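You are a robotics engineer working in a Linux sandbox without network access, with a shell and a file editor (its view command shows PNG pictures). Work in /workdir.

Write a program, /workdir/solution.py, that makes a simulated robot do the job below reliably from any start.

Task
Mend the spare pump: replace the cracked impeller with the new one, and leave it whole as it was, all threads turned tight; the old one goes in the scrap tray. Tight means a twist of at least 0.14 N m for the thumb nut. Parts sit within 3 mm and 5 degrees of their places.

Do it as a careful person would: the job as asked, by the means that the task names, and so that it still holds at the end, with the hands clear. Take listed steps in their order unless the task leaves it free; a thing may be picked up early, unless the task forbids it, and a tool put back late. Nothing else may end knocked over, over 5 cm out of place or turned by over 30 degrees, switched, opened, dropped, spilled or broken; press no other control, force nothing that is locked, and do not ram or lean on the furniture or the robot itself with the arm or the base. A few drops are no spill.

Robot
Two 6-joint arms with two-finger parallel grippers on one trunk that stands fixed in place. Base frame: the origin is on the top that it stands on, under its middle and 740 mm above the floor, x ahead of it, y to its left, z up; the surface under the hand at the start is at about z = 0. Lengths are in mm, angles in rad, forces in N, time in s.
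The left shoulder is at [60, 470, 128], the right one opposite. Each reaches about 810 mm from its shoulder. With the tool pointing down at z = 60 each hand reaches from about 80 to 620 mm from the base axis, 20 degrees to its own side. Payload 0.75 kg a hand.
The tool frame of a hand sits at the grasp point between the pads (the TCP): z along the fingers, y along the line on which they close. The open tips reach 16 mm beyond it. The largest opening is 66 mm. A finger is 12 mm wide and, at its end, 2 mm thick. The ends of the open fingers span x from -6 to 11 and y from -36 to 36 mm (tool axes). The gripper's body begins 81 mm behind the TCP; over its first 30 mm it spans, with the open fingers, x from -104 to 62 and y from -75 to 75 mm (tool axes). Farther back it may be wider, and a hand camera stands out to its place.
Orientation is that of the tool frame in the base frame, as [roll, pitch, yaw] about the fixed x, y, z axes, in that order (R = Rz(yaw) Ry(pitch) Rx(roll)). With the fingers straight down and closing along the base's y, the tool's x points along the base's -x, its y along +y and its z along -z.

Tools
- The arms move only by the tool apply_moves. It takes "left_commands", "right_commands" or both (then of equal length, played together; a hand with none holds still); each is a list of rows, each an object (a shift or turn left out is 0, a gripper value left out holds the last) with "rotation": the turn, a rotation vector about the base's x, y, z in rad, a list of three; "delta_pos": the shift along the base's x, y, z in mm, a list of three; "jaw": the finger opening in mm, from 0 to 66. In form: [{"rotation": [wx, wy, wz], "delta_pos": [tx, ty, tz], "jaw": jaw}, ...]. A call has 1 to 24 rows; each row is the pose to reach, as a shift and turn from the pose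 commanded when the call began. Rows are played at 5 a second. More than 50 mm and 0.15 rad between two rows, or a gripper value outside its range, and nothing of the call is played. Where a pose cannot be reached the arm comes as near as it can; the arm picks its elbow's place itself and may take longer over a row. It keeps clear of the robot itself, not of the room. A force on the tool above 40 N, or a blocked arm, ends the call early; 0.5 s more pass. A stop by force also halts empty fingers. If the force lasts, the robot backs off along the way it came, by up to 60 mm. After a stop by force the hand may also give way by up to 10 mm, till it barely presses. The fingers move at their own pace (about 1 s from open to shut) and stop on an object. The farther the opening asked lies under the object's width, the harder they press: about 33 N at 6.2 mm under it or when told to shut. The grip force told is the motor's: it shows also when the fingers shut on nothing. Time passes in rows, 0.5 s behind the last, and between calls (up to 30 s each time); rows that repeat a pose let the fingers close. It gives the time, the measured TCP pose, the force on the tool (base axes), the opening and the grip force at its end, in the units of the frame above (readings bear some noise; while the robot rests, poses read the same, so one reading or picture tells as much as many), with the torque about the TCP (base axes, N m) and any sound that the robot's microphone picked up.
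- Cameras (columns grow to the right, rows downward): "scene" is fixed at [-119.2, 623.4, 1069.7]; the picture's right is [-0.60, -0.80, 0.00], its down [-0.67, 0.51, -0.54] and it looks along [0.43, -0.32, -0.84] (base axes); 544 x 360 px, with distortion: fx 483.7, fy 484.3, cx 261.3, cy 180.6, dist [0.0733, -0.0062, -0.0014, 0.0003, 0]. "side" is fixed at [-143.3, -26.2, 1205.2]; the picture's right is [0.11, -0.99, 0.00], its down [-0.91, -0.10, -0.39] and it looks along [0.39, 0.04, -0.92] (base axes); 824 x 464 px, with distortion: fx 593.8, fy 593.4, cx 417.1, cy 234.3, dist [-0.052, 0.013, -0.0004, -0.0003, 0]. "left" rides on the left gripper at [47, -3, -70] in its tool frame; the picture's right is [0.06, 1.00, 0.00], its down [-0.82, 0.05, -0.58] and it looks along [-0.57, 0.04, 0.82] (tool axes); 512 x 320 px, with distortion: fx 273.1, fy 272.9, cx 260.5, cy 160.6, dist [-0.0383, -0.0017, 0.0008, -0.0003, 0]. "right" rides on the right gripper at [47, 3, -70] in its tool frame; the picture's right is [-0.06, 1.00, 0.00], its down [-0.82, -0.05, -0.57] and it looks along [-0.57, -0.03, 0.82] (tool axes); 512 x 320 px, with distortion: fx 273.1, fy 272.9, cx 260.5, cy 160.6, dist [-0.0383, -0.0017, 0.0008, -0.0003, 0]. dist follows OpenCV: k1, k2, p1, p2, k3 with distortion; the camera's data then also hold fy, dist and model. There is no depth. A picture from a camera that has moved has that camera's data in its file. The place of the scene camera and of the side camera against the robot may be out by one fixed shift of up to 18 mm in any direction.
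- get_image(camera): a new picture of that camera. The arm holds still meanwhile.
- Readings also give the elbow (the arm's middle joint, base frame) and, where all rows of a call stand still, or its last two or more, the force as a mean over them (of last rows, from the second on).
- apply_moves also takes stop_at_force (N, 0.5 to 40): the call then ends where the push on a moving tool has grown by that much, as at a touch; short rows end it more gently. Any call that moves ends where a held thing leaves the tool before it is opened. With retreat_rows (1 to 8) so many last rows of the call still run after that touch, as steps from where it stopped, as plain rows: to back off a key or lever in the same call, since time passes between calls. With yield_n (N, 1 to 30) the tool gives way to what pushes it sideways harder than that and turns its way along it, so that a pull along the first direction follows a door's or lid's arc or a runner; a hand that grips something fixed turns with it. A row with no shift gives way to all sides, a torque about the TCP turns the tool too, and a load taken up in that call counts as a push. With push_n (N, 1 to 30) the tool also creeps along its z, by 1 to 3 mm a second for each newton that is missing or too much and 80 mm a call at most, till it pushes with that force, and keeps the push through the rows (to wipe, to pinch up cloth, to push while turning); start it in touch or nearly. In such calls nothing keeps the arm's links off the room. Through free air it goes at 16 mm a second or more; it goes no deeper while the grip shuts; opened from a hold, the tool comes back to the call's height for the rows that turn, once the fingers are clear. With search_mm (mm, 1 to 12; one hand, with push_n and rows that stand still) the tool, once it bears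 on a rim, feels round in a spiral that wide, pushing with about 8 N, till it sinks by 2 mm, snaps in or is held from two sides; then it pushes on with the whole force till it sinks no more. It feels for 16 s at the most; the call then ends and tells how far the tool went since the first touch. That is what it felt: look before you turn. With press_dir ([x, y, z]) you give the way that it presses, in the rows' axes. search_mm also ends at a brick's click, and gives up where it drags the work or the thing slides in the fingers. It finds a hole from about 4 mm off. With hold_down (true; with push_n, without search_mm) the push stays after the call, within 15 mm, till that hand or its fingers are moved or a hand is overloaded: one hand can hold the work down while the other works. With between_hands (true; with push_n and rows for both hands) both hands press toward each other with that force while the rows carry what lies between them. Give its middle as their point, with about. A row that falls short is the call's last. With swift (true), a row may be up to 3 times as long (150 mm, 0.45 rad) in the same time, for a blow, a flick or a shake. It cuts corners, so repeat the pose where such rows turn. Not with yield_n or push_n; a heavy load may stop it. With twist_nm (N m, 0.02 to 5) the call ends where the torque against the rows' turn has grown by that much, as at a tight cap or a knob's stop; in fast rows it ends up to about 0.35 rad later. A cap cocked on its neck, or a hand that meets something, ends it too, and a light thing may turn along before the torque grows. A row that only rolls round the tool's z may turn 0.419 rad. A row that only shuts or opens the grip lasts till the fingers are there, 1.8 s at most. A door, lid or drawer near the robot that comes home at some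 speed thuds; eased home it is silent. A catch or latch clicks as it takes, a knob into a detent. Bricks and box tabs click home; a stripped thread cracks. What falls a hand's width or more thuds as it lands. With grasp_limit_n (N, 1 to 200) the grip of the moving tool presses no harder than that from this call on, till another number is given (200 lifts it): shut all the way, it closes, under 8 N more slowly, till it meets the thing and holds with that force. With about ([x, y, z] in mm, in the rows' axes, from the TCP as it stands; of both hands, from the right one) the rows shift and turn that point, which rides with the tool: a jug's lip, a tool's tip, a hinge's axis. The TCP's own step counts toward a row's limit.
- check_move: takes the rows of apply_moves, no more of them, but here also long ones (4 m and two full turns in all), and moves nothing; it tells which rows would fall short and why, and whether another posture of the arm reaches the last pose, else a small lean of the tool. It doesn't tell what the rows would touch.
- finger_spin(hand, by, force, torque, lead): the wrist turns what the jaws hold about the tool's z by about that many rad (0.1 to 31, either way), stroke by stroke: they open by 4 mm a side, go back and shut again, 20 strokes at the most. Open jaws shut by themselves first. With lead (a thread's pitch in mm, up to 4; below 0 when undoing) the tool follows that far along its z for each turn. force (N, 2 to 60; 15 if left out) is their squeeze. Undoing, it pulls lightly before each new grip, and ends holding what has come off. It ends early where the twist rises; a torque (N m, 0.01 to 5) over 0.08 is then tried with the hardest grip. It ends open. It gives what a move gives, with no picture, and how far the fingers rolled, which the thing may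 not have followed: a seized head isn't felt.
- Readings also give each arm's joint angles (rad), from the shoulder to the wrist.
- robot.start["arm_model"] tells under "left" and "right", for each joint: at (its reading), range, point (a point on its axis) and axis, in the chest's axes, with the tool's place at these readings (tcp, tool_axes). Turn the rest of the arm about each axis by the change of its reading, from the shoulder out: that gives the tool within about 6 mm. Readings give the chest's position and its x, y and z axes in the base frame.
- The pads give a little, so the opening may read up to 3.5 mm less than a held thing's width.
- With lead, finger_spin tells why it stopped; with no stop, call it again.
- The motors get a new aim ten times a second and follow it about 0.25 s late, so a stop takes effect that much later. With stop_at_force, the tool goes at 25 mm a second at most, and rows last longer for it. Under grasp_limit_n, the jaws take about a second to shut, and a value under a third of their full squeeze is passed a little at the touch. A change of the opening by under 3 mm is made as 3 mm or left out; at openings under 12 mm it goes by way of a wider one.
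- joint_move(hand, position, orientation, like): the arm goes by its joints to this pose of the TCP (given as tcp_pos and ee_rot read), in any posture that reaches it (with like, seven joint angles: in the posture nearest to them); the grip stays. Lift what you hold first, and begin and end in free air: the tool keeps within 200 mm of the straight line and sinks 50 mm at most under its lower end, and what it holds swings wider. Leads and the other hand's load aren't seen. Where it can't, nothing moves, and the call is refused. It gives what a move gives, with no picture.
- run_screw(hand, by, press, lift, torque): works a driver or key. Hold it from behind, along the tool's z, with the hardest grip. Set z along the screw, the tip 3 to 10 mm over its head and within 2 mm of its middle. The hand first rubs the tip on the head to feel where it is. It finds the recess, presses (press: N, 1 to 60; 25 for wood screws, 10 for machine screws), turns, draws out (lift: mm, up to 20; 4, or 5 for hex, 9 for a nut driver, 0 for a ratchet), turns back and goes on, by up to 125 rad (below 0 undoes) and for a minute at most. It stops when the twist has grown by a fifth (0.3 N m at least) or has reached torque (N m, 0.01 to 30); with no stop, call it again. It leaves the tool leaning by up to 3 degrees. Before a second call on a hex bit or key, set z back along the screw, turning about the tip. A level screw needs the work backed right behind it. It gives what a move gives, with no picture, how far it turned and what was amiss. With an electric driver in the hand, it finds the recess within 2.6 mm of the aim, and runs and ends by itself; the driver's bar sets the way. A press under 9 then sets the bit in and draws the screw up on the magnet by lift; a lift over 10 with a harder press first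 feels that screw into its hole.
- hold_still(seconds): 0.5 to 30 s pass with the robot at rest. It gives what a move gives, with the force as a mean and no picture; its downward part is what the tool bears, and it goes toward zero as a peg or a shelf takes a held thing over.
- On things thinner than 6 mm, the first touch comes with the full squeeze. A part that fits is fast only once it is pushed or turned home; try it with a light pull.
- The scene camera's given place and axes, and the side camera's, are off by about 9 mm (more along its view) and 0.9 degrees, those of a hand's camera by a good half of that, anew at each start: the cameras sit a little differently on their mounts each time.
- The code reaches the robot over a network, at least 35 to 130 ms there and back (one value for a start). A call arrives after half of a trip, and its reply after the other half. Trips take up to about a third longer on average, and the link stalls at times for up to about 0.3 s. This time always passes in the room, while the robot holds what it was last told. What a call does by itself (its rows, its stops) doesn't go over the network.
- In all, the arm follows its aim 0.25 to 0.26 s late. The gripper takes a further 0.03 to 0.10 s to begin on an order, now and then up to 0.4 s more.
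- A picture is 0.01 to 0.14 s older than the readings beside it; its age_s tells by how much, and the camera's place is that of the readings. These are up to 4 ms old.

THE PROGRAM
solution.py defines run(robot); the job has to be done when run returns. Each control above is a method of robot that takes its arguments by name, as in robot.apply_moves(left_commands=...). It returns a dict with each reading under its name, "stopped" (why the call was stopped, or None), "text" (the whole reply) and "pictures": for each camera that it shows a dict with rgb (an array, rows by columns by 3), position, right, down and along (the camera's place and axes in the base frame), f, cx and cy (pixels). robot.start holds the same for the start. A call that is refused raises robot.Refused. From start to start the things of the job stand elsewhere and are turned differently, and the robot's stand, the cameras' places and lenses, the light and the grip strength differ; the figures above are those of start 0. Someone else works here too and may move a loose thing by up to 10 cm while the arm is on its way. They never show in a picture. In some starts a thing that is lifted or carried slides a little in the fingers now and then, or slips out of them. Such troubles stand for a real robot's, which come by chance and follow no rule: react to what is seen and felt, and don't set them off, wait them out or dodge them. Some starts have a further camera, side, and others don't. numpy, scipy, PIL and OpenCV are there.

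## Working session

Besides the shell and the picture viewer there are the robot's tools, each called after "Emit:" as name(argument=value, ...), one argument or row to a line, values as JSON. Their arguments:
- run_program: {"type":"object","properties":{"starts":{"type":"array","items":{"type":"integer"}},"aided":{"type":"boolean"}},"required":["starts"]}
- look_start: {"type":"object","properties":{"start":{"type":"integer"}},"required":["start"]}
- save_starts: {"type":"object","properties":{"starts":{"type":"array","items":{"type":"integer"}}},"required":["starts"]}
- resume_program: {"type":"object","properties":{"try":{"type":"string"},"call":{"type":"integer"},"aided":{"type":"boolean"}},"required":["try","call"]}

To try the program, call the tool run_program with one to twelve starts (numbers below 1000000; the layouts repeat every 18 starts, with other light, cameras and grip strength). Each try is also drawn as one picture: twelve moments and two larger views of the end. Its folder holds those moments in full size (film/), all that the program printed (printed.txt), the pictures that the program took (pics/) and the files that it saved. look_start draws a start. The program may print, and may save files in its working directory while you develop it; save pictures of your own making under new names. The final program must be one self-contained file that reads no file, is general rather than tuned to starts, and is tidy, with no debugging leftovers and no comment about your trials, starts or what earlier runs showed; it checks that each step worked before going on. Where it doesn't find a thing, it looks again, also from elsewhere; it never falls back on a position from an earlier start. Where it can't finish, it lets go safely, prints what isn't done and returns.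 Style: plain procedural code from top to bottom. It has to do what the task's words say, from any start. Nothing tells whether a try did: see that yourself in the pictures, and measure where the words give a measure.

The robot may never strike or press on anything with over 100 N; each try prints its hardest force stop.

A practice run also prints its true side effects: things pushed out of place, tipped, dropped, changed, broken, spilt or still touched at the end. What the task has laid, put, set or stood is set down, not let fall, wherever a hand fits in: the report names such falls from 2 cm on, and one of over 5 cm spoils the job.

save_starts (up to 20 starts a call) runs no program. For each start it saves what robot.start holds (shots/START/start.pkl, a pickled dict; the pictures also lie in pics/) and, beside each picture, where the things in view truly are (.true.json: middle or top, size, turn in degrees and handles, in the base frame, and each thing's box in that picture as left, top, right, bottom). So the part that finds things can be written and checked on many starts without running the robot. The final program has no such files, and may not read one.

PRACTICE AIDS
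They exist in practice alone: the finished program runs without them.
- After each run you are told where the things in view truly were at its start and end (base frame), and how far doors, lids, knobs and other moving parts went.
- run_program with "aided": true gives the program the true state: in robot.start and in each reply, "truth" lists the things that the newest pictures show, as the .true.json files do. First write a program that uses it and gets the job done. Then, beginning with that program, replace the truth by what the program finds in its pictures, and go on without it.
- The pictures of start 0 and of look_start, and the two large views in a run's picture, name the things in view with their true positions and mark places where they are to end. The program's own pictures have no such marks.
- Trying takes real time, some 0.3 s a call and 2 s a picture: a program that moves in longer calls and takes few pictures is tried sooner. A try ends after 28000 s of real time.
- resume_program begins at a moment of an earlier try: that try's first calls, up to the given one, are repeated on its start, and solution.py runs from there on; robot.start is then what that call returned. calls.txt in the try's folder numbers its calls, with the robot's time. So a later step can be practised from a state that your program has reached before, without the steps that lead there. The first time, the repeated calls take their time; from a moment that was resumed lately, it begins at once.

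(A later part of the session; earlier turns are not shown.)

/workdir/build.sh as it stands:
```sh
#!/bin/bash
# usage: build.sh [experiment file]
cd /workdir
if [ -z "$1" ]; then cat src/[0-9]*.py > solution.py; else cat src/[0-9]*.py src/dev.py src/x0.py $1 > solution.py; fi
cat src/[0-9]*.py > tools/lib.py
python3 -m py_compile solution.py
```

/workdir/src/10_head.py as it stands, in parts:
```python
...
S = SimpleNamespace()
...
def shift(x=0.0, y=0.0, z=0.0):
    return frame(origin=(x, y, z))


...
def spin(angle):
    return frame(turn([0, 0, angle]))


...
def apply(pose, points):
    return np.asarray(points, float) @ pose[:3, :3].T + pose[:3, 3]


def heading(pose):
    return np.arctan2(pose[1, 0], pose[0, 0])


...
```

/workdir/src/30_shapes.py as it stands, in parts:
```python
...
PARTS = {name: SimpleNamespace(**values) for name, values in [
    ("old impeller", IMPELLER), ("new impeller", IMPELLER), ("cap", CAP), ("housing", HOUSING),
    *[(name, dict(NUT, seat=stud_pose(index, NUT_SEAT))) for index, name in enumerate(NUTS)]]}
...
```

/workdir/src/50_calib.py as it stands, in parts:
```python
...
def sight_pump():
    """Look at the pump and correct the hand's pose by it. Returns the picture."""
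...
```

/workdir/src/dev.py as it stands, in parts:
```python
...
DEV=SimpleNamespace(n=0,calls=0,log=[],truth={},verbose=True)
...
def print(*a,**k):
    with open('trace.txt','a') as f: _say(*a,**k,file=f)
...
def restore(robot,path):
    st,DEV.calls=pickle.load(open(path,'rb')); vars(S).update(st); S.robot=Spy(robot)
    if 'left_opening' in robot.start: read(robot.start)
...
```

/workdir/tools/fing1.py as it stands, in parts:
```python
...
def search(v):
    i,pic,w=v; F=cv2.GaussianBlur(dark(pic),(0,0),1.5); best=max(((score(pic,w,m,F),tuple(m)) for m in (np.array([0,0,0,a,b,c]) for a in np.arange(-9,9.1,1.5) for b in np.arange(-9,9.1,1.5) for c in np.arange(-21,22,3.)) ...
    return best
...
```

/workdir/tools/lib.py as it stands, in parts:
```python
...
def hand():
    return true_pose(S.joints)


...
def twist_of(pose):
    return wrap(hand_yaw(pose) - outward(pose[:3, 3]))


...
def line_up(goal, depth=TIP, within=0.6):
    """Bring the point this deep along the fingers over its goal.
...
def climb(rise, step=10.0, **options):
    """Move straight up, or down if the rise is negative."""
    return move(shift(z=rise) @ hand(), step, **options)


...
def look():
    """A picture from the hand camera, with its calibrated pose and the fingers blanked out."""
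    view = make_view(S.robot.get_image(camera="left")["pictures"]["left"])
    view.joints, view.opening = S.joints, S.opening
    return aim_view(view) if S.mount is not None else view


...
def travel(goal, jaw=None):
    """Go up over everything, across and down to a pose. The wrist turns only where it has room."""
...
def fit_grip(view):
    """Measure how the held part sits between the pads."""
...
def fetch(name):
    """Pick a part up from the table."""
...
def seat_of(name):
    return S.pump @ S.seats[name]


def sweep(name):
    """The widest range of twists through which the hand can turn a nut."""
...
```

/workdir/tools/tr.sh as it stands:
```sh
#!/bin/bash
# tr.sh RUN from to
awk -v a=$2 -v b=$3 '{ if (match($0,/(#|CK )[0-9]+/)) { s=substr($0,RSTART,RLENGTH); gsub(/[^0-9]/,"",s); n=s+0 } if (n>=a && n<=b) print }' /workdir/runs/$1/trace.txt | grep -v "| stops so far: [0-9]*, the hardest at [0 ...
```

```bash
cd /workdir && tools/tr.sh 031_start4 20 82 210
```

```text
 #20 pump fit 0.88 [-0.13 -0.18 0.09] [ 0.35 -0.28 -0.22]
 #22 t42 line_up() hand [ 47.78 -0.19 160.47] lean [-0.27 0.33] yaw144.7 F [2.5, -2.6, 1.3] Tz 0.02 jaw 30.0 0.0
 #26 t46 lower_to(144.2,) 1.0 hand [ 48.01 0.82 144.42] lean [ 0.09 -0.19] yaw145.0 F [0.0, -0.3, 2.1] Tz 0.01 jaw 30.0 0.1
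 #27 t48 grasp() 1.0 hand [ 48.04 0.77 143.84] lean [ 0.12 -0.23] yaw144.6 F [0.5, -0.7, 8.7] Tz 0.01 jaw 19.8 32.8
 #28 t51 roll(-5.6, 0.71) hand [ 46.91 0.64 144.02] lean [ 0.73 -0.37] yaw105.0 F [-1.6, 1.4, 5.5] Tz 0.0 jaw 19.6 33.4
 #30 t56 roll(5.6, 2.0) hand [ 46.69 2.25 139.84] lean [-0. 0.24] yaw145.5 F [-1.0, 2.3, -0.7] Tz 0.02 jaw 29.6 0.1
 #31 t58 grasp() 1.0 hand [ 45.49 1.19 140.42] lean [-0. 0.24] yaw144.9 F [-3.1, 2.5, -0.2] Tz 0.02 jaw 19.6 33.8
 #32 t61 roll(-5.59, 0.71) hand [ 47.4 1.72 140.83] lean [-0.38 0.53] yaw104.8 F [-0.2, -0.7, 4.9] Tz -0.03 jaw 19.6 32.9
 #34 t66 roll(5.59, 2.0) hand [ 48.6 1.67 143.08] lean [-0.14 0.43] yaw145.3 F [0.4, -1.2, 0.8] Tz 0.02 jaw 30.4 0.0
 #35 t67 grasp() 1.0 hand [ 46.99 0.49 143.08] lean [-0.13 0.43] yaw144.7 F [-2.0, 1.5, -0.3] Tz -0.06 jaw 19.6 33.0
 #36 t70 roll(-5.6, 0.71) hand [ 47.56 0.86 143.16] lean [-0.44 0.42] yaw105.5 F [-0.9, 1.4, 0.9] Tz -0.03 jaw 19.6 32.7
 #38 t76 roll(5.6, 1.91) hand [ 49.45 1.87 145.2 ] lean [-0.27 0.61] yaw145.5 F [-0.2, 0.5, -0.3] Tz 0.02 jaw 29.6 0.0
 #39 t77 grasp() 1.0 hand [ 47.31 0.06 145.2 ] lean [-0.23 0.57] yaw145.0 F [0.0, -0.8, 0.4] Tz 0.03 jaw 19.6 33.0
 #40 t80 roll(-5.59, 0.71) hand [ 48.13 0.08 146.37] lean [-0.4 0.38] yaw104.9 F [-0.4, -1.0, 0.1] Tz -0.04 jaw 19.6 33.0
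 #42 t85 roll(5.59, 0.41) hand [ 48.46 1.87 146.97] lean [-0.43 0.85] yaw145.4 F [-0.1, -0.5, 0.7] Tz 0.02 jaw 29.6 0.0
 #43 t86 grasp() 1.0 hand [ 46.77 0.14 146.96] lean [-0.45 0.69] yaw145.0 F [-2.5, 1.5, 0.4] Tz 0.02 jaw 19.4 33.0
 #44 t90 roll(-5.59, 0.71) hand [ 47.6 0.81 148.03] lean [-0.67 0.75] yaw104.7 F [1.1, -2.3, 3.2] Tz -0.01 jaw 19.4 32.8
 #46 t94 roll(5.59, -0.16) hand [ 49.34 1.33 148.02] lean [-0.27 0.82] yaw145.3 F [1.6, -1.8, 0.0] Tz 0.01 jaw 30.4 0.1
 #47 t96 grasp() 1.0 hand [ 48.12 -0.39 147.43] lean [-0.14 0.63] yaw144.7 F [2.6, -5.0, 1.0] Tz -0.01 jaw 19.8 33.1
 #48 t100 roll(-5.6, 0.71) hand [ 47.52 -0.13 147.25] lean [-0.24 0.63] yaw105.1 F [1.7, -1.8, -3.8] Tz 0.0 jaw 19.8 32.6
 #50 t104 roll(5.6, 0.37) hand [ 49.74 1.78 150.09] lean [-0.14 1.12] yaw145.4 F [1.1, -2.0, 0.1] Tz -0.01 jaw 29.8 0.1
 #51 t106 grasp() 1.0 hand [ 47.84 -0.35 150.08] lean [-0.13 0.92] yaw144.8 F [0.4, -1.9, 0.8] Tz 0.0 jaw 19.6 32.6
 #52 t109 roll(-5.6, 0.71) hand [ 47.07 -0.21 149.9 ] lean [-0.28 0.88] yaw105.2 F [2.2, -3.4, 3.4] Tz 0.06 jaw 19.4 33.3
 #53 t112 comes_off(16, 15) 1.0 hand [ 45.76 3. 156.78] lean [-1.06 2.01] yaw105.5 F [0.7, 0.3, -3.1] Tz -0.04 jaw 19.4 32.8
 #55 fit_grip share 0.89 [ 0.91 0.01 21.06] tilt [-2.03 0.05] yaw 180.0
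CK 55 == park first nut
 #56 t115 roll(1.45,) hand [ 46.96 1.99 188.69] lean [-2.02 1.43] yaw22.6 F [-2.1, 3.8, -1.9] Tz 0.01 jaw 19.4 33.3
 #60 t123 feel_down(0,) -0.1 hand [129.68 -25.66 21.03] lean [1.98 1.19] yaw29.0 F [-2.1, 2.8, 0.1] Tz -0.06 jaw 19.2 33.4
 #63 fit_standing first nut share 0.88 [371.15 117.01 -0.06] moved [ 0.06 0.84 -0. ] yaw 27.4
CK 63 == unscrew second nut 
 #65 t130 roll(4.15,) hand [130.43 -26.96 193.98] lean [0.15 1.91] yaw151.5 F [4.1, -4.8, 2.5] Tz 0.02 jaw 30.4 0.0
 #68 pump fit 0.93 [ 0.05 -0.13 -0.11] [ 0.4 -0.48 0.61]
 #70 t137 line_up() hand [-20.71 43.29 161.63] lean [-0.27 0.42] yaw139.6 F [0.6, 0.0, 1.9] Tz 0.03 jaw 30.4 0.1
 #73 t140 lower_to(144.2,) 1.0 hand [-20.37 43.84 144.5 ] lean [-0.04 0.02] yaw139.4 F [0.5, 0.2, 3.4] Tz -0.03 jaw 30.4 0.0
 #74 t141 grasp() 1.0 hand [-21.53 43.75 142.63] lean [-0.31 0.26] yaw139.4 F [-1.8, 0.4, 2.5] Tz -0.01 jaw 19.6 33.2
 #75 t144 roll(-5.6, 0.71) hand [-21.11 43.47 143.48] lean [ 0.34 -0.16] yaw100.0 F [0.1, 1.4, 2.9] Tz -0.05 jaw 19.6 32.5
 #77 apply_moves | stopped in row 14 (left hand): the arm was blocked (hand on something outside); the commanded pose is now the measured one
 #77 t150 roll(5.6, 1.45) stopped in row 14 (left hand): the arm was blocked (hand on something outside); the commanded pose is now the measured one hand [ -7.89 51.57 138.52] lean [-0.23 0.5 ] yaw175.3 F [-1.6
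 #78 t151 grasp() 0.0 hand [ -9.28 43.25 138.48] lean [ 0.11 -1.18] yaw177.4 F [4.7, -14.1, -2.6] Tz 0.56 jaw 14.0 33.0
 #80 apply_moves | stopped in row 3 (left hand): the force on the tool passed its limit at 58 N (the readings are from after the stop); the commanded pose is now the measured one
 #81 apply_moves | stopped in row 2 (left hand): the force on the tool passed its limit at 60 N (the readings are from after the stop); the commanded pose is now the measured one
Traceback (most recent call last):
 File "solution.py", line 1416, in run
 try: f(robot)
 ~^^^^^^^
 File "solution.py", line 1450, in run
 mend()
 ~~~~^^
 File "solution.py", line 1354, in mend
 see_through(take_off, name)
 ~~~~~~~~~~~^^^^^^^^^^^^^^^^
 File "solution.py", line 1340, in see_through
 if step(name):
 ~~~~^^^^^^
 File "solution.py", line 1328, in take_off
 unscrew(name) if name in NUTS else pull_off(name)
 ~~~~~~~^^^^^^
 File "solution.py", line 1425, in g
 r=f(*a,**k)
 File "solution.py", line 1169, in unscrew
 regrip(name, low)
 ~~~~~~^^^^^^^^^^^
 File "solution.py", line 1154, in regrip
 grip_on_pump(name, twist)
 ~~~~~~~~~~~~^^^^^^^^^^^^^
 File "solution.py", line 1120, in grip_on_pump
 travel(over(name, pose, twist, 10), PARTS[name].jaw)
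 ~~~~~~^^^^^^^^^^^^^^^^^^^^^^^^^^^^^^^^^^^^^^^^^^^^^^
 File "solution.py", line 893, in travel
 go_above(start, now)
 ~~~~~~~~^^^^^^^^^^^^
 File "solution.py", line 889, in go_above
 go(leaned(hand_at([*place[:2], max(height, place[2])], twist)))
 ~~^^^^^^^^^^^^^^^^^^^^^^^^^^^^^^^^^^^^^^^^^^^^^^^^^^^^^^^^^^^^^
 File "solution.py", line 476, in go
 raise Failed("the arm met something on its way")
<run_path>.Failed: the arm met something on its way
```

```bash
cd /workdir && tail -32 runs/031_start14/trace.txt | sed 's/  */ /g' | cut -c1-220; echo; tools/tr.sh 031_start8 455 480 210
```

```text
 #236 pump fit 0.93 [-0.09 0.04 0.01] [-0.08 -0.44 -0.12]
CK 236 == pull_off old impeller 
 #238 pump fit 0.93 [-0.11 0.02 0.12] [-0.2 -0.09 0.21]
 #240 t440 line_up() hand [ -0.26 0.56 127.06] lean [-0.12 0.18] yaw-0.3 F [-0.4, -1.7, 2.3] Tz 0.0 jaw 28.5 0.1
 #242 t442 lower_to(115.0,) 1.0 hand [ 0.15 0.91 115.1 ] lean [-0.1 0.13] yaw-0.3 F [1.1, -0.6, 2.2] Tz -0.01 jaw 28.5 0.1
 #243 t444 grasp() 1.0 hand [ 0.26 0.38 114.23] lean [-0.05 -0.1 ] yaw-0.3 F [1.0, -2.6, 7.6] Tz -0.02 jaw 15.1 32.7
 #246 fit_grip share 0.93 [-0.5 -0.24 29.99] tilt [0.47 0.61] yaw 179.9
CK 246 == scrap old impeller
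 #248 t452 roll(3.17,) hand [ -0.67 2.99 209.52] lean [-0.69 2.34] yaw178.8 F [-1.9, 6.0, -3.3] Tz -0.02 jaw 15.1 33.3
 #253 t460 feel_down(4,) 22.8 hand [ -19.86 -192.99 56.47] lean [ 0.95 -9.05] yaw173.1 F [-0.8, 6.2, -1.1] Tz 0.01 jaw 15.1 33.1
Traceback (most recent call last):
 File "solution.py", line 1416, in run
 try: f(robot)
 ~^^^^^^^
 File "solution.py", line 1450, in run
 mend()
 ~~~~^^
 File "solution.py", line 1356, in mend
 see_through(take_off, "old impeller")
 ~~~~~~~~~~~^^^^^^^^^^^^^^^^^^^^^^^^^^
 File "solution.py", line 1340, in see_through
 if step(name):
 ~~~~^^^^^^
 File "solution.py", line 1329, in take_off
 scrap() if name == "old impeller" else park()
 ~~~~~^^
 File "solution.py", line 1425, in g
 r=f(*a,**k)
 File "solution.py", line 1078, in scrap
 raise Failed("the old impeller could not be set down in the tray")
<run_path>.Failed: the old impeller could not be set down in the tray


 #455 t760 grasp() 1.0 hand [-135.8 154.53 19.63] lean [-0.09 0.11] yaw170.4 F [0.7, 1.3, 7.2] Tz -0.01 jaw 19.8 32.8
 #458 t767 roll(-4.55,) hand [-138.32 156.64 190.18] lean [-0.22 0.82] yaw71.5 F [-0.4, -0.5, -1.0] Tz -0.03 jaw 19.8 33.2
 #461 pump fit 0.79 [-0.39 0.37 0.14] [-0.59 -0.98 0.18]
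 #461 fit_grip share 0.91 [-0.75 0.13 20.7 ] tilt [-1.76 -0.15] yaw -85.0
 #464 t775 line_up(20.5, 0.4) hand [-19.93 41.68 158.38] lean [-0.11 1.94] yaw90.4 F [1.2, -2.9, 2.3] Tz -0.01 jaw 19.8 32.9
 #465 pump fit 0.84 [-0.17 0.01 0.05] [ 0.17 -0.11 0.45]
 #465 fit_grip share 0.94 [-0.8 0.17 20.86] tilt [-2.17 -0.21] yaw -84.9
 #469 t782 line_up(20.5, 0.4) hand [-19.71 42.34 160.98] lean [0.1 2.07] yaw90.8 F [0.8, -3.8, 1.8] Tz 0.0 jaw 19.8 32.7
 #471 t787 feel_down(123.7, 6) 8.5 hand [-18.51 43.45 153. ] lean [0.39 1.94] yaw90.6 F [0.2, 0.2, -0.8] Tz 0.01 jaw 19.8 32.7
 #472 apply_moves | the left tool went since the first touch: [9.3, 9.0, -3.5]
 #473 t806 feel_down(123.7, 10) 4.9 hand [ -9.24 51. 149.39] lean [0.23 1.51] yaw89.8 F [0.0, -1.2, 1.9] Tz 0.0 jaw 19.8 32.9
 #474 t810 roll(5.51, -2.0) hand [ -8.67 50.36 148.79] lean [0.21 1.19] yaw134.2 F [1.1, -2.0, 1.4] Tz -0.03 jaw 19.8 32.6
 #476 t813 comes_off(12, 10) 0.0 hand [ -8.51 49.99 150.23] lean [0.22 1.19] yaw134.0 F [0.7, -1.7, 2.5] Tz -0.01 jaw 19.8 32.8
 #478 apply_moves | heard: thud, thud
 #480 t820 roll(-5.6,) hand [ -8.03 49.91 189.25] lean [-0.72 -0.46] yaw94.4 F [2.9, -4.7, 1.1] Tz -0.01 jaw 29.8 0.0
```

```bash
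cd /workdir && cat > tools/t_ret.py <<'E'
import re,glob,numpy as np
from collections import defaultdict
D=defaultdict(list)
for f in sorted(glob.glob('/workdir/runs/03[01]*/trace.txt')):
    k=0; last=None; step=''
    for l in open(f):
        m=re.match(r'CK (\d+) == (\w+)',l)
        if m: step=m.group(2)
        m=re.search(r'(\w+)\(([^)]*)\).*hand \[([^\]]*)\].*jaw (\S+)',l)
        if not m: continue
        h=np.array(m.group(3).split(),float); jaw=float(m.group(4))
        if m.group(1)=='lower_to': k=0
        if m.group(1)=='grasp' and last is not None: D[step,'grasp',min(k,2)].append(h-last)
        if m.group(1)=='roll' and ',' in m.group(2) and m.group(2)[-1]!=',':
            a,r=map(float,m.group(2).split(','))
            if abs(a)>2:
                if jaw>25: D[step,'return',min(k,2)].append(h-last-[0,0,r]); k+=1
                else: D[step,'stroke',min(k,2)].append(h-last-[0,0,r])
        last=h
np.set_printoptions(precision=1,suppress=True)
for k in sorted(D):
    a=np.array(D[k]); print(k,len(a),'mean',a.mean(0),'sd',a.std(0),'min z %.1f max z %.1f'%(a[:,2].min(),a[:,2].max()))
E
python3 tools/t_ret.py; tools/tr.sh 031_start13 585 680 170 | head -90
```

```text
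('pull_off', 'grasp', 0) 29 mean [ 0.1 -0.2 -0.6] sd [0.5 0.6 0.4] min z -1.4 max z 0.0
('push_on', 'grasp', 0) 26 mean [ 0.   0.2 -0.7] sd [0.4 0.4 0.4] min z -1.9 max z 0.0
('screw_on', 'grasp', 0) 43 mean [-0.3  0.  -0.6] sd [0.6 0.5 0.5] min z -1.7 max z 0.1
('screw_on', 'grasp', 1) 19 mean [-0.9 -0.4  0.1] sd [0.9 0.4 0.5] min z -1.5 max z 1.0
('screw_on', 'grasp', 2) 58 mean [-0.6 -0.3 -0. ] sd [0.8 0.4 0.5] min z -2.7 max z 0.8
('screw_on', 'return', 0) 19 mean [ 0.5  1.9 -3.1] sd [1.2 1.  2. ] min z -4.8 max z 4.4
('screw_on', 'return', 1) 19 mean [ 1.7  0.6 -0.9] sd [0.9 1.2 0.9] min z -2.4 max z 0.6
('screw_on', 'return', 2) 39 mean [ 1.1  0.7 -0. ] sd [1.1 1.  1.1] min z -2.3 max z 2.8
('screw_on', 'stroke', 0) 45 mean [0.3 0.2 1. ] sd [0.8 0.6 1.1] min z -0.8 max z 4.4
('screw_on', 'stroke', 1) 19 mean [-0.8 -0.6  0.2] sd [0.6 0.6 0.5] min z -0.9 max z 1.0
('screw_on', 'stroke', 2) 57 mean [-0.4 -0.6  0.2] sd [0.8 1.  0.5] min z -0.8 max z 2.5
('tighten', 'grasp', 0) 19 mean [-0.7 -0.2 -0.3] sd [0.6 0.3 0.4] min z -1.4 max z 0.1
('unscrew', 'grasp', 0) 35 mean [-0.3 -0.1 -0.6] sd [0.4 0.6 0.6] min z -1.9 max z 0.0
('unscrew', 'grasp', 1) 35 mean [-1.2 -1.1  0.1] sd [1.2 1.4 0.4] min z -0.9 max z 0.6
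('unscrew', 'grasp', 2) 166 mean [-1.3 -0.9 -0. ] sd [0.9 0.6 0.3] min z -1.2 max z 0.9
('unscrew', 'return', 0) 35 mean [ 1.2  3.3 -3.8] sd [2.3 1.6 2.2] min z -9.8 max z 4.7
('unscrew', 'return', 1) 32 mean [ 1.2  0.4 -1.1] sd [0.8 1.4 1. ] min z -4.6 max z 0.6
('unscrew', 'return', 2) 134 mean [1.6 1.3 0.1] sd [0.9 1.7 1.9] min z -7.4 max z 6.8
('unscrew', 'stroke', 0) 35 mean [-0.9 -0.6 -0.3] sd [0.8 1.  0.5] min z -1.1 max z 1.1
('unscrew', 'stroke', 1) 33 mean [ 0.6  0.1 -0. ] sd [1.3 0.9 0.5] min z -1.1 max z 1.5
('unscrew', 'stroke', 2) 165 mean [-0.2 -0.5  0. ] sd [1.2 1.3 0.8] min z -1.8 max z 8.0
 #585 t1020 roll(0.2, -0.03) hand [-19.34 45.78 143.56] lean [ 0.07 -0.66] yaw-119.2 F [-0.3, 3.6, 2.0] Tz 0.06 jaw 19.2 33.1
 #586 t1021 roll(0.2, -0.03) hand [-19.16 45.42 143.57] lean [ 0.04 -0.78] yaw-130.7 F [-0.5, 3.7, 4.4] Tz 0.09 jaw 19.2 33.2
 #587 t1022 roll(0.06, -0.01) hand [-19.16 45.43 143.57] lean [ 0.03 -0.77] yaw-133.8 F [0.1, 1.4, 1.1] Tz 0.07 jaw 19.2 32.9
 #588 t1022 roll(0.2, -0.03) hand [-18.89 45.1 143.57] lean [ 0.11 -0.87] yaw-145.0 F [0.1, 3.0, 1.7] Tz 0.05 jaw 19.2 33.3
 #589 t1023 roll(0.2, -0.03) hand [-18.83 44.9 142.99] lean [ 0.09 -0.81] yaw-156.6 F [-0.3, 3.1, 5.6] Tz 0.12 jaw 19.2 33.0
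 #590 t1024 roll(0.06, -0.01) hand [-18.83 44.9 142.99] lean [ 0.09 -0.8 ] yaw-159.5 F [-0.9, 3.9, 2.8] Tz 0.14 jaw 19.2 32.8
 #591 t1025 roll(0.06, -0.01) hand [-18.47 45. 142.99] lean [ 0.2 -0.78] yaw-162.8 F [-0.3, 2.5, 6.3] Tz 0.18 jaw 19.2 32.4
 #592 t1026 roll(0.06, -0.01) hand [-18.37 44.62 143. ] lean [ 0.22 -0.89] yaw-166.2 F [-0.3, 2.1, 7.2] Tz 0.22 jaw 19.2 32.5
 #593 t1027 roll(0.02, -0.0) hand [-18.37 44.62 143. ] lean [ 0.22 -0.89] yaw-167.1 F [0.1, 2.0, 5.2] Tz 0.23 jaw 19.2 32.7
 #594 t1027 roll(0.02, -0.0) hand [-18.37 44.62 143. ] lean [ 0.22 -0.89] yaw-168.3 F [0.5, 0.9, 3.7] Tz 0.25 jaw 19.2 33.0
 #595 t1028 roll(0.02, -0.0) hand [-18.37 44.62 143. ] lean [ 0.22 -0.89] yaw-169.1 F [-1.0, 1.8, 4.6] Tz 0.28 jaw 19.2 33.4
 #598 pump fit 0.88 [ 0.13 -0.19 0.49] [1.44 0.89 0.3 ]
 #598 on_seat second nut rise 0.32910895581891 shares [0.88 0.92 0.96 0.93 0.33]
CK 598 == screw_on third nut 
 #603 fit_standing third nut share 0.85 [230.5 308.9 -0.75] moved [-0.28 1.86 -0. ] yaw 101.6
 #605 fit_standing third nut share 0.78 [230.51 307.81 -0.75] moved [ 0. -1.09 0. ] yaw 104.9
 #606 t1040 line_up() hand [ 84.39 171.97 37.08] lean [-0. -0.04] yaw-146.4 F [0.4, -0.7, 3.2] Tz -0.02 jaw 30.3 0.0
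 #608 t1042 lower_to(19.75,) 1.0 hand [ 83.8 172.41 19.34] lean [-0.21 0.33] yaw-146.1 F [-1.1, 0.1, 2.2] Tz 0.03 jaw 30.3 0.0
 #609 t1044 grasp() 1.0 hand [ 84.28 172.37 19.39] lean [0.05 0.19] yaw-146.6 F [1.5, -0.8, 8.8] Tz 0.06 jaw 20.0 32.7
 #612 t1050 roll(-4.54,) hand [ 82.85 173.26 191.43] lean [-0.73 0.18] yaw112.7 F [0.8, -0.6, -0.2] Tz 0.04 jaw 20.0 32.8
 #615 pump fit 0.88 [-0.32 0.43 -0.12] [-0.25 -1. -0.21]
 #615 fit_grip share 0.81 [-0.29 0.08 20.64] tilt [-0.51 -0.19] yaw -71.6
 #621 t1065 line_up(20.5, 0.4) hand [-19.82 -43.87 157.78] lean [0.25 0.65] yaw74.9 F [-0.1, -4.1, 1.7] Tz 0.0 jaw 20.0 32.6
 #622 pump fit 0.88 [-0.07 0.13 0.12] [-0.33 -0.08 -0.4 ]
 #622 fit_grip share 0.75 [-0.39 0.28 21.07] tilt [-0.73 -0.2 ] yaw -71.7
 #626 t1073 line_up(20.5, 0.4) hand [-20.28 -44.79 161.68] lean [0.39 0.6 ] yaw74.7 F [0.8, -3.2, 1.7] Tz 0.03 jaw 20.0 32.8
 #628 t1078 feel_down(123.7, 6) 7.0 hand [-18.59 -42.96 151.76] lean [0.53 0.39] yaw74.2 F [-0.1, 0.6, -1.2] Tz 0.01 jaw 20.0 32.9
 #629 t1081 roll(5.51, -2.0) hand [-19.39 -43.24 151.46] lean [0.29 0.3 ] yaw119.0 F [-0.3, 1.3, 1.3] Tz 0.01 jaw 20.0 32.9
 #630 t1084 comes_off(12, 10) 1.0 hand [-19.42 -41.33 157.04] lean [0.27 1.22] yaw118.4 F [-0.5, 2.1, -3.4] Tz -0.02 jaw 20.0 33.3
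 #632 t1088 roll(-5.52,) hand [-18.34 -45.44 191.13] lean [-0.98 0.49] yaw74.4 F [0.9, -5.9, 1.0] Tz 0.02 jaw 20.0 33.2
 #635 pump fit 0.89 [-0.17 0.08 0. ] [0.4 0.11 0.1 ]
 #635 fit_grip share 0.81 [-0.43 0.39 21.2 ] tilt [-0.88 -0.18] yaw -71.9
 #637 t1094 line_up(20.5, 0.4) hand [-20.07 -44.41 160.47] lean [0.45 0.94] yaw74.7 F [-0.2, -1.6, 1.6] Tz 0.05 jaw 20.0 32.5
 #638 pump fit 0.88 [-0.04 -0.06 0.04] [-0.19 -0.24 0.35]
 #638 fit_grip share 0.85 [-0.59 0.42 21.39] tilt [-0.7 -0.05] yaw -72.1
 #641 t1100 line_up(20.5, 0.4) hand [-20.12 -44.1 159.53] lean [0.12 0.94] yaw74.5 F [0.2, -5.0, 2.3] Tz 0.0 jaw 20.0 32.7
 #643 t1105 feel_down(123.7, 6) 6.3 hand [-19.43 -44.04 151.33] lean [0.37 0.4 ] yaw74.5 F [0.6, 0.8, -0.7] Tz -0.03 jaw 20.0 33.1
 #644 t1109 roll(5.52, -2.0) hand [-19.65 -44.24 150.84] lean [0.31 0.22] yaw118.4 F [-0.2, -0.7, 2.3] Tz -0.02 jaw 20.0 33.2
 #645 t1111 comes_off(12, 10) 1.0 hand [-20.26 -41.38 155.26] lean [0.14 1.35] yaw118.0 F [-0.4, 2.5, -2.6] Tz -0.01 jaw 20.0 32.5
 #647 t1116 roll(-5.52,) hand [-19.11 -44.99 191.07] lean [-0.78 0.33] yaw74.1 F [-0.1, -5.7, 1.5] Tz 0.02 jaw 20.0 33.2
 #650 pump fit 0.90 [-0.15 -0.01 -0.1 ] [ 0.34 -0.1 0.09]
 #650 fit_grip share 0.83 [-0.52 0.45 21.4 ] tilt [-1.01 0.01] yaw -72.2
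 #654 t1125 line_up(20.5, 0.4) hand [-20.51 -44.43 160.49] lean [0.28 1.12] yaw74.1 F [-0.1, -1.6, 2.0] Tz 0.05 jaw 20.0 33.3
 #655 pump fit 0.88 [0.12 0.06 0.07] [-0.75 0.25 -0.51]
 #655 fit_grip share 0.85 [-0.62 0.42 21.5 ] tilt [-0.83 0.13] yaw -72.3
 #662 t1138 line_up(20.5, 0.4) hand [-19.98 -45.02 160.86] lean [0.09 0.73] yaw73.9 F [0.4, -2.9, 0.4] Tz -0.01 jaw 20.0 32.8
 #664 t1144 feel_down(123.7, 6) 7.1 hand [-19.21 -44.39 152.29] lean [0.15 0.39] yaw74.2 F [-1.1, 2.0, -1.0] Tz 0.03 jaw 20.0 32.8
 #665 t1147 roll(5.51, -2.0) hand [-18.4 -44.9 151.72] lean [0.04 0.14] yaw118.6 F [0.3, -2.1, 4.1] Tz 0.02 jaw 20.0 33.4
 #666 t1150 comes_off(12, 10) 1.0 hand [-19.07 -41.9 156.44] lean [-0.14 1.33] yaw118.0 F [0.1, 1.4, -3.9] Tz -0.02 jaw 20.0 32.8
 #668 t1154 roll(-5.52,) hand [-18.86 -46.37 189.36] lean [-0.77 -0.05] yaw73.8 F [0.2, -5.4, 1.5] Tz 0.01 jaw 20.0 33.0
 #672 pump fit 0.90 [-0. -0.04 0.02] [ 0.55 0.48 -0.5 ]
 #672 fit_grip share 0.79 [-0.57 0.45 21.53] tilt [-1.05 0.2 ] yaw -72.4
 #674 t1160 line_up(20.5, 0.4) hand [-19.81 -44.87 160.25] lean [0.23 1.1 ] yaw73.9 F [-0.2, -0.8, 2.4] Tz 0.04 jaw 20.0 32.9
 #675 pump fit 0.87 [ 0.06 -0.01 -0.08] [-0.32 -0.42 0.16]
 #675 fit_grip share 0.88 [-0.59 0.38 21.48] tilt [-0.91 0.31] yaw -72.5
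 #678 t1166 line_up(20.5, 0.4) hand [-20.26 -44.17 160.13] lean [0.2 1.16] yaw74.1 F [0.4, -2.3, 1.8] Tz 0.04 jaw 20.0 33.1
 #680 t1171 feel_down(123.7, 6) 6.9 hand [-19.35 -44.5 152.09] lean [0.01 0.9 ] yaw74.0 F [-0.8, 2.7, -1.3] Tz -0.03 jaw 20.0 32.7
```

```bash
cd /workdir && grep -h -A12 "line_up(20.5" runs/03[01]*/trace.txt | grep -E "feel_down\(123|comes_off|went since|roll\(.*-2.0" | sed 's/  */ /g; s/lean.*F /F /; s/Tz.*//' | cut -c1-120 | head -90; ls runs/031_start13 | head -40; grep -n "" runs/031_start13/calls.txt | sed -n '596,600p'
```

```text
 #359 t614 feel_down(123.7, 6) 9.1 hand [ 47.8 1.91 153.6 ] F [-2.5, 2.5, -1.8] 
 #360 apply_moves | the left tool went since the first touch: [-1.1, -1.9, -4.4] / stopped in row 4 (left hand): it sank
 #361 t631 feel_down(123.7, 10) 4.2 hand [ 47.44 -0.55 148.68] F [-1.2, 1.6, -1.7] 
 #362 t635 roll(5.61, -2.0) hand [ 47.07 -0.24 147.81] F [0.6, -1.5, 0.4] 
 #363 t636 comes_off(12, 10) 0.0 hand [ 47.43 -0.67 148.39] F [0.2, -0.4, -2.8] 
 #466 t780 feel_down(123.7, 6) 10.4 hand [-20.37 44.15 153.7 ] F [0.1, -0.5, 0.1] 
 #467 apply_moves | the left tool went since the first touch: [-0.8, -1.2, -4.3] / stopped in row 4 (left hand): it sank
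 #468 t794 feel_down(123.7, 10) 5.8 hand [-21.14 43.47 149.07] F [-1.1, 1.3, -1.4] 
 #469 t797 roll(5.53, -2.0) hand [-21.7 43.45 148.21] F [0.2, 2.2, 1.2] 
 #470 t799 comes_off(12, 10) 0.0 hand [-21.57 43.27 148.2 ] F [-0.3, 0.0, -1.6] 
 #579 t955 feel_down(123.7, 6) 4.6 hand [-20.34 -45.24 148.69] F [0.3, -0.5, 0.9] 
 #580 t959 roll(5.54, -2.0) hand [-19.12 -44.69 148.54] F [1.7, -2.3, 0.4] 
 #581 t960 comes_off(12, 10) 0.0 hand [-19.35 -44.24 148.34] F [0.5, -2.0, 1.3] 
 #363 t642 feel_down(123.7, 6) 8.1 hand [ 48.07 -0.74 151.31] F [-1.3, 2.5, -1.9] 
 #364 apply_moves | the left tool went since the first touch: [-2.4, 1.5, -4.1] / stopped in row 4 (left hand): it sank 
 #365 t656 feel_down(123.7, 10) 4.0 hand [ 46.74 0.35 147.24] F [0.5, 1.1, 0.5] 
 #366 t660 roll(5.57, -2.0) hand [ 46.75 0.24 146.95] F [-0.5, 0.5, -1.1] 
 #367 t662 comes_off(12, 10) 0.0 hand [ 46.72 0.32 146.54] F [0.1, 0.0, 0.6] 
 #476 t813 feel_down(123.7, 6) 8.3 hand [-20.08 43.85 153.45] F [-0.2, 1.7, -0.6] 
 #477 apply_moves | the left tool went since the first touch: [-1.8, 0.1, -4.5] / stopped in row 4 (left hand): it sank 
 #478 t829 feel_down(123.7, 10) 3.9 hand [-21.58 43.68 149.12] F [0.5, 1.7, -1.1] 
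 #479 t832 roll(5.51, -2.0) hand [-21.46 44.28 147.97] F [0.7, -2.2, 0.9] 
 #480 t834 comes_off(12, 10) 0.0 hand [-21.32 43.73 148.55] F [0.8, -0.6, -1.7] 
 #588 t987 feel_down(123.7, 6) 7.0 hand [-19.38 -43.99 152.2 ] F [0.4, -4.4, 3.1] 
 #589 t990 roll(5.58, -2.0) hand [-17.87 -42.09 152.62] F [0.2, 1.5, -0.4] 
 #590 t992 comes_off(12, 10) 1.0 hand [-17.97 -41.78 159.49] F [-0.5, 2.3, -2.6] 
 #605 t1016 feel_down(123.7, 6) 7.2 hand [-19.9 -42.45 152.77] F [1.0, 3.5, -1.0] 
 #606 apply_moves | the left tool went since the first touch: [-2.1, 1.5, -4.4] / stopped in row 4 (left hand): it sank 
 #607 t1032 feel_down(123.7, 10) 2.8 hand [-21.33 -41.4 148.38] F [-1.0, 2.0, -1.0] 
 #608 t1035 roll(5.58, -2.0) hand [-22.32 -41.62 147.78] F [0.3, 4.2, 1.5] 
 #609 t1037 comes_off(12, 10) 0.0 hand [-22.28 -41.79 147.45] F [-1.0, 0.9, -0.4] 
 #390 t650 feel_down(123.7, 6) 4.4 hand [ 47.5 -0.64 150.2 ] F [-1.2, 1.5, -1.5] 
 #391 t653 roll(5.51, -2.0) hand [ 48.05 -0. 149.61] F [0.3, -3.4, 3.6] 
 #392 t655 comes_off(12, 10) 0.0 hand [ 48.19 -0.28 150.2 ] F [-0.2, -0.7, 1.0] 
 #497 t802 feel_down(123.7, 6) 4.9 hand [-21.16 42.13 148.77] F [0.4, -0.8, -2.5] 
 #498 t806 roll(5.58, -2.0) hand [-19.5 42.46 148.38] F [0.5, -4.9, -2.3] 
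 #499 t808 comes_off(12, 10) 0.0 hand [-19.87 42.43 147.91] F [1.9, -2.1, 2.3] 
 #616 t967 feel_down(123.7, 6) 7.6 hand [-20.16 -42.97 151.46] F [-0.5, 1.4, -0.6] 
 #617 apply_moves | the left tool went since the first touch: [-0.6, 0.3, -3.9] / stopped in row 4 (left hand): it sank 
 #618 t976 feel_down(123.7, 10) 2.9 hand [-21.11 -42.57 146.77] F [-1.0, 3.6, -0.9] 
 #619 t979 roll(5.5, -2.0) hand [-20.51 -42.2 146.34] F [0.8, -3.1, 7.0] 
 #620 t981 comes_off(12, 10) 0.0 hand [-20.51 -42.2 146.34] F [-0.8, 0.3, 0.0] 
 #356 t602 feel_down(123.7, 6) 7.7 hand [ 49.19 1.36 152.87] F [-0.3, 0.7, -0.5] 
 #357 apply_moves | the left tool went since the first touch: [-2.1, 0.1, -4.3] / stopped in row 4 (left hand): it sank 
 #358 t616 feel_down(123.7, 10) 3.0 hand [ 46.94 0.54 148.11] F [-1.3, 1.3, -0.1] 
 #359 t619 roll(5.53, -2.0) hand [ 46.93 -0.06 148.34] F [-2.7, 2.6, 0.5] 
 #360 t621 comes_off(12, 10) 0.0 hand [ 46.63 -0.3 148.07] F [0.0, 1.2, -1.6] 
 #463 t764 feel_down(123.7, 6) 4.4 hand [-20.75 44.23 149.25] F [-1.7, 1.6, -2.2] 
 #464 t768 roll(5.49, -2.0) hand [-21.2 43.54 148.67] F [-2.2, -0.1, 0.8] 
 #465 t770 comes_off(12, 10) 0.0 hand [-21.13 43.44 148.7 ] F [1.6, -2.4, -4.5] 
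 #562 t904 feel_down(123.7, 6) 3.3 hand [-19.78 -44.68 147.87] F [-0.7, 0.6, -3.6] 
 #563 t908 roll(5.49, -2.0) hand [-18.38 -44.41 146.98] F [0.2, -0.9, -4.4] 
 #564 t910 comes_off(12, 10) 0.0 hand [-19.15 -44.46 146.68] F [0.6, -2.3, 1.9] 
 #408 t735 feel_down(123.7, 6) 7.6 hand [ 48.8 0.33 152.32] F [-0.5, 1.0, -1.1] 
 #409 apply_moves | the left tool went since the first touch: [-2.0, 0.8, -4.6] / stopped in row 4 (left hand): it sank 
 #410 t750 feel_down(123.7, 10) 2.8 hand [ 46.59 0.14 147.56] F [-1.2, 1.7, 0.7] 
 #411 t754 roll(5.55, -2.0) hand [ 47.18 0.4 147.57] F [0.5, -0.6, 4.2] 
 #412 t756 comes_off(12, 10) 0.0 hand [ 47.34 0.03 147.57] F [0.2, -0.4, 1.0] 
 #428 t783 roll(-5.6, 0.99) hand [ 49.27 3.06 143.29] F [-1.5, 3.0, -2.0] 
 #519 t917 feel_down(123.7, 6) 4.3 hand [-20.88 42.6 148.15] F [-0.3, -1.1, -0.8] 
 #520 t920 roll(5.59, -2.0) hand [-19.97 42.79 148.5 ] F [1.1, -3.9, -0.8] 
 #521 t922 comes_off(12, 10) 0.0 hand [-19.75 42.8 147.92] F [-0.8, 0.6, -3.0] 
 #628 t1078 feel_down(123.7, 6) 7.0 hand [-18.59 -42.96 151.76] F [-0.1, 0.6, -1.2] 
 #629 t1081 roll(5.51, -2.0) hand [-19.39 -43.24 151.46] F [-0.3, 1.3, 1.3] 
 #630 t1084 comes_off(12, 10) 1.0 hand [-19.42 -41.33 157.04] F [-0.5, 2.1, -3.4] 
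 #643 t1105 feel_down(123.7, 6) 6.3 hand [-19.43 -44.04 151.33] F [0.6, 0.8, -0.7] 
 #644 t1109 roll(5.52, -2.0) hand [-19.65 -44.24 150.84] F [-0.2, -0.7, 2.3] 
 #645 t1111 comes_off(12, 10) 1.0 hand [-20.26 -41.38 155.26] F [-0.4, 2.5, -2.6] 
 #664 t1144 feel_down(123.7, 6) 7.1 hand [-19.21 -44.39 152.29] F [-1.1, 2.0, -1.0] 
 #665 t1147 roll(5.51, -2.0) hand [-18.4 -44.9 151.72] F [0.3, -2.1, 4.1] 
 #666 t1150 comes_off(12, 10) 1.0 hand [-19.07 -41.9 156.44] F [0.1, 1.4, -3.9] 
 #680 t1171 feel_down(123.7, 6) 6.9 hand [-19.35 -44.5 152.09] F [-0.8, 2.7, -1.3] 
 #681 t1175 roll(5.51, -2.0) hand [-20. -44.51 151.3 ] F [0.6, -1.1, -0.2] 
 #682 t1177 comes_off(12, 10) 1.0 hand [-20.42 -40.72 155.5 ] F [0.8, 0.7, -3.4] 
 #699 t1206 feel_down(123.7, 6) 6.5 hand [-17.2 -43.56 151.58] F [-0.2, -3.9, 2.8] 
 #470 t790 feel_down(123.7, 6) 4.1 hand [ 47.75 1.11 149.34] F [-1.7, 3.8, -3.5] 
 #471 t793 roll(5.51, -2.0) hand [ 47.4 -0.1 149.7] F [0.1, -0.8, 6.4] 
 #472 t796 comes_off(12, 10) 0.0 hand [ 47.29 0.36 149.51] F [0.7, -6.9, 7.3] 
 #576 t943 feel_down(123.7, 6) 6.9 hand [-20.31 42.42 149.29] F [-0.2, 2.4, -1.8] 
 #577 t946 roll(3.78, -2.0) hand [-20.41 43.59 148.85] F [-1.2, 0.3, 3.6] 
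 #578 t948 comes_off(12, 10) 1.0 hand [-19.76 44.85 155.13] F [-0.6, 2.6, -3.0] 
 #598 t980 feel_down(123.7, 6) 4.5 hand [-20.61 42.67 146.4 ] F [-1.1, 1.2, -1.2] 
 #599 t982 roll(3.88, -2.0) hand [-19.69 44. 146.52] F [-1.8, 8.1, -2.8] 
 #600 t984 comes_off(12, 10) 0.0 hand [-20.14 44.23 145.96] F [0.9, -0.1, 0.8] 
 #726 t1156 feel_down(123.7, 6) 4.5 hand [-20.45 -43.2 149.84] F [0.7, 0.9, -1.1] 
 #727 t1159 roll(4.48, -2.0) hand [-18.08 -44.25 152.2 ] F [1.1, -9.4, 8.0] 
 #728 t1160 comes_off(12, 10) 1.0 hand [-20.45 -41.97 156.53] F [-0.5, 6.2, -2.6] 
 #746 t1189 feel_down(123.7, 6) 3.2 hand [-21.14 -42.77 148.64] F [-1.2, 5.6, -5.6] 
 #747 t1192 roll(4.5, -2.0) hand [-20.52 -42.77 149.22] F [-0.2, -1.5, 2.2] 
 #748 t1194 comes_off(12, 10) 0.0 hand [-20.53 -42.7 149.77] F [-0.1, 0.8, -0.8] 
calls.txt
ck_105.pkl
ck_114.pkl
ck_155.pkl
ck_163.pkl
ck_17.pkl
ck_179.pkl
ck_187.pkl
ck_204.pkl
ck_218.pkl
ck_235.pkl
ck_246.pkl
ck_288.pkl
ck_303.pkl
ck_336.pkl
ck_375.pkl
ck_444.pkl
ck_484.pkl
ck_554.pkl
ck_56.pkl
ck_598.pkl
ck_65.pkl
film
film.png
log.pkl
pics
printed.txt
solution.py
trace.txt
596:596 1029.7 s apply_moves
597:597 1030.9 s apply_moves
598:598 1031.1 s get_image
599:599 1032.0 s apply_moves
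600:600 1034.3 s apply_moves
```

```bash
cd /workdir && cat > src/x2.py <<'E'
def tnut(name):
    est=hand()@S.grip; c=apply(est,[0,0,8])
    ts=[t for t in DEV.truth if 'nut' in t['name']]
    t=min(ts,key=lambda t:norm(np.array(t['centre'])-c))
    tp=[t for t in DEV.truth if 'housing' in t['name']]
    print('   est-seat',est[:3,3]-seat_of(name)[:3,3],'tilt',np.degrees(est[:2,2]),'| true',t['name'],t['centre'],t.get('tilt'),'F',S.reply['left_force'])
@guarded
def run(robot):
    restore(robot,'/workdir/runs/031_start13/ck_598.pkl')
    name='third nut'; item=PARTS[name]
    low,high=sweep(name)
    fetch(name)
    S.correction=S.at_pump
    target = min((seat_of(name) @ spin(2 * np.pi * k / item.symmetry) for k in range(item.symmetry)),
                 key=lambda pose: abs(twist_of(pose @ inv(S.grip)) - (high-0.2)))
    print('seat',seat_of(name)[:3,3],'heading',np.degrees(heading(S.pump)))
    for rep in range(3):
        travel(shift(z=item.entry + 14) @ target @ inv(S.grip))
        for _ in range(2):
            fit_grip(sight_pump()); tnut(name)
            line_up(shift(z=item.entry + 7) @ target @ inv(S.grip), item.grip, 0.4)
        if rep==0: print(DEV.truth)
        for k in range(7):
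            look(); tnut(name)
            fit_grip(sight_pump()); tnut(name)
            climb(-2.5,1.0)
E
./build.sh src/x2.py; cat runs/031_start13/printed.txt | head; ls shots/13/pics
```

```text
EXC at 699 Failed('the third nut does not take the thread')
000_left.json
000_left.png
000_left.true.json
000_right.json
000_right.png
000_right.true.json
000_scene.json
000_scene.png
000_scene.true.json
000_side.json
000_side.png
000_side.true.json
```

Emit:
resume_program(
  try="031_start13",
  call=598,
  aided=true,
)

```text
start 13: the program ran to its end; ended at 1145 s after 121 calls; force stops 1, the hardest at 43 N; side effects: wp nut2 is still touched; picture: runs/032_start13/film.png
truly, at the start (base frame, mm): new impeller middle [10.0, 244.0, 11.0], turned 152.0 degrees; pump housing middle [145.0, 150.0, 117.0], turned -90.0 degrees; thumb nut middle [198.0, 150.0, 132.0], turned -90.0 degrees; thumb nut middle [130.0, 194.0, 132.0], turned -90.0 degrees; thumb nut middle [130.0, 106.0, 132.0], turned -90.0 degrees; scrap top [135.0, -70.0, 4.0], turned -90.0 degrees; leaflet middle [387.0, 385.0, 133.0], turned -77.0 degrees
truly, at the end (base frame, mm): new impeller middle [150.0, 150.0, 96.0], turned 0.0 degrees; pump housing middle [146.0, 150.0, 117.0], turned -90.0 degrees; thumb nut middle [198.0, 150.0, 132.0], turned 80.0 degrees; thumb nut middle [130.0, 194.0, 132.0], turned -1.0 degrees; thumb nut middle [133.0, 105.0, 141.0], turned -136.0 degrees; cracked impeller middle [129.0, -47.0, 15.0], turned 85.0 degrees; scrap top [135.0, -70.0, 4.0], turned -90.0 degrees; scrap tray middle [135.0, -70.0, 14.0], turned -90.0 degrees; leaflet middle [387.0, 385.0, 133.0], turned -77.0 degrees
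```

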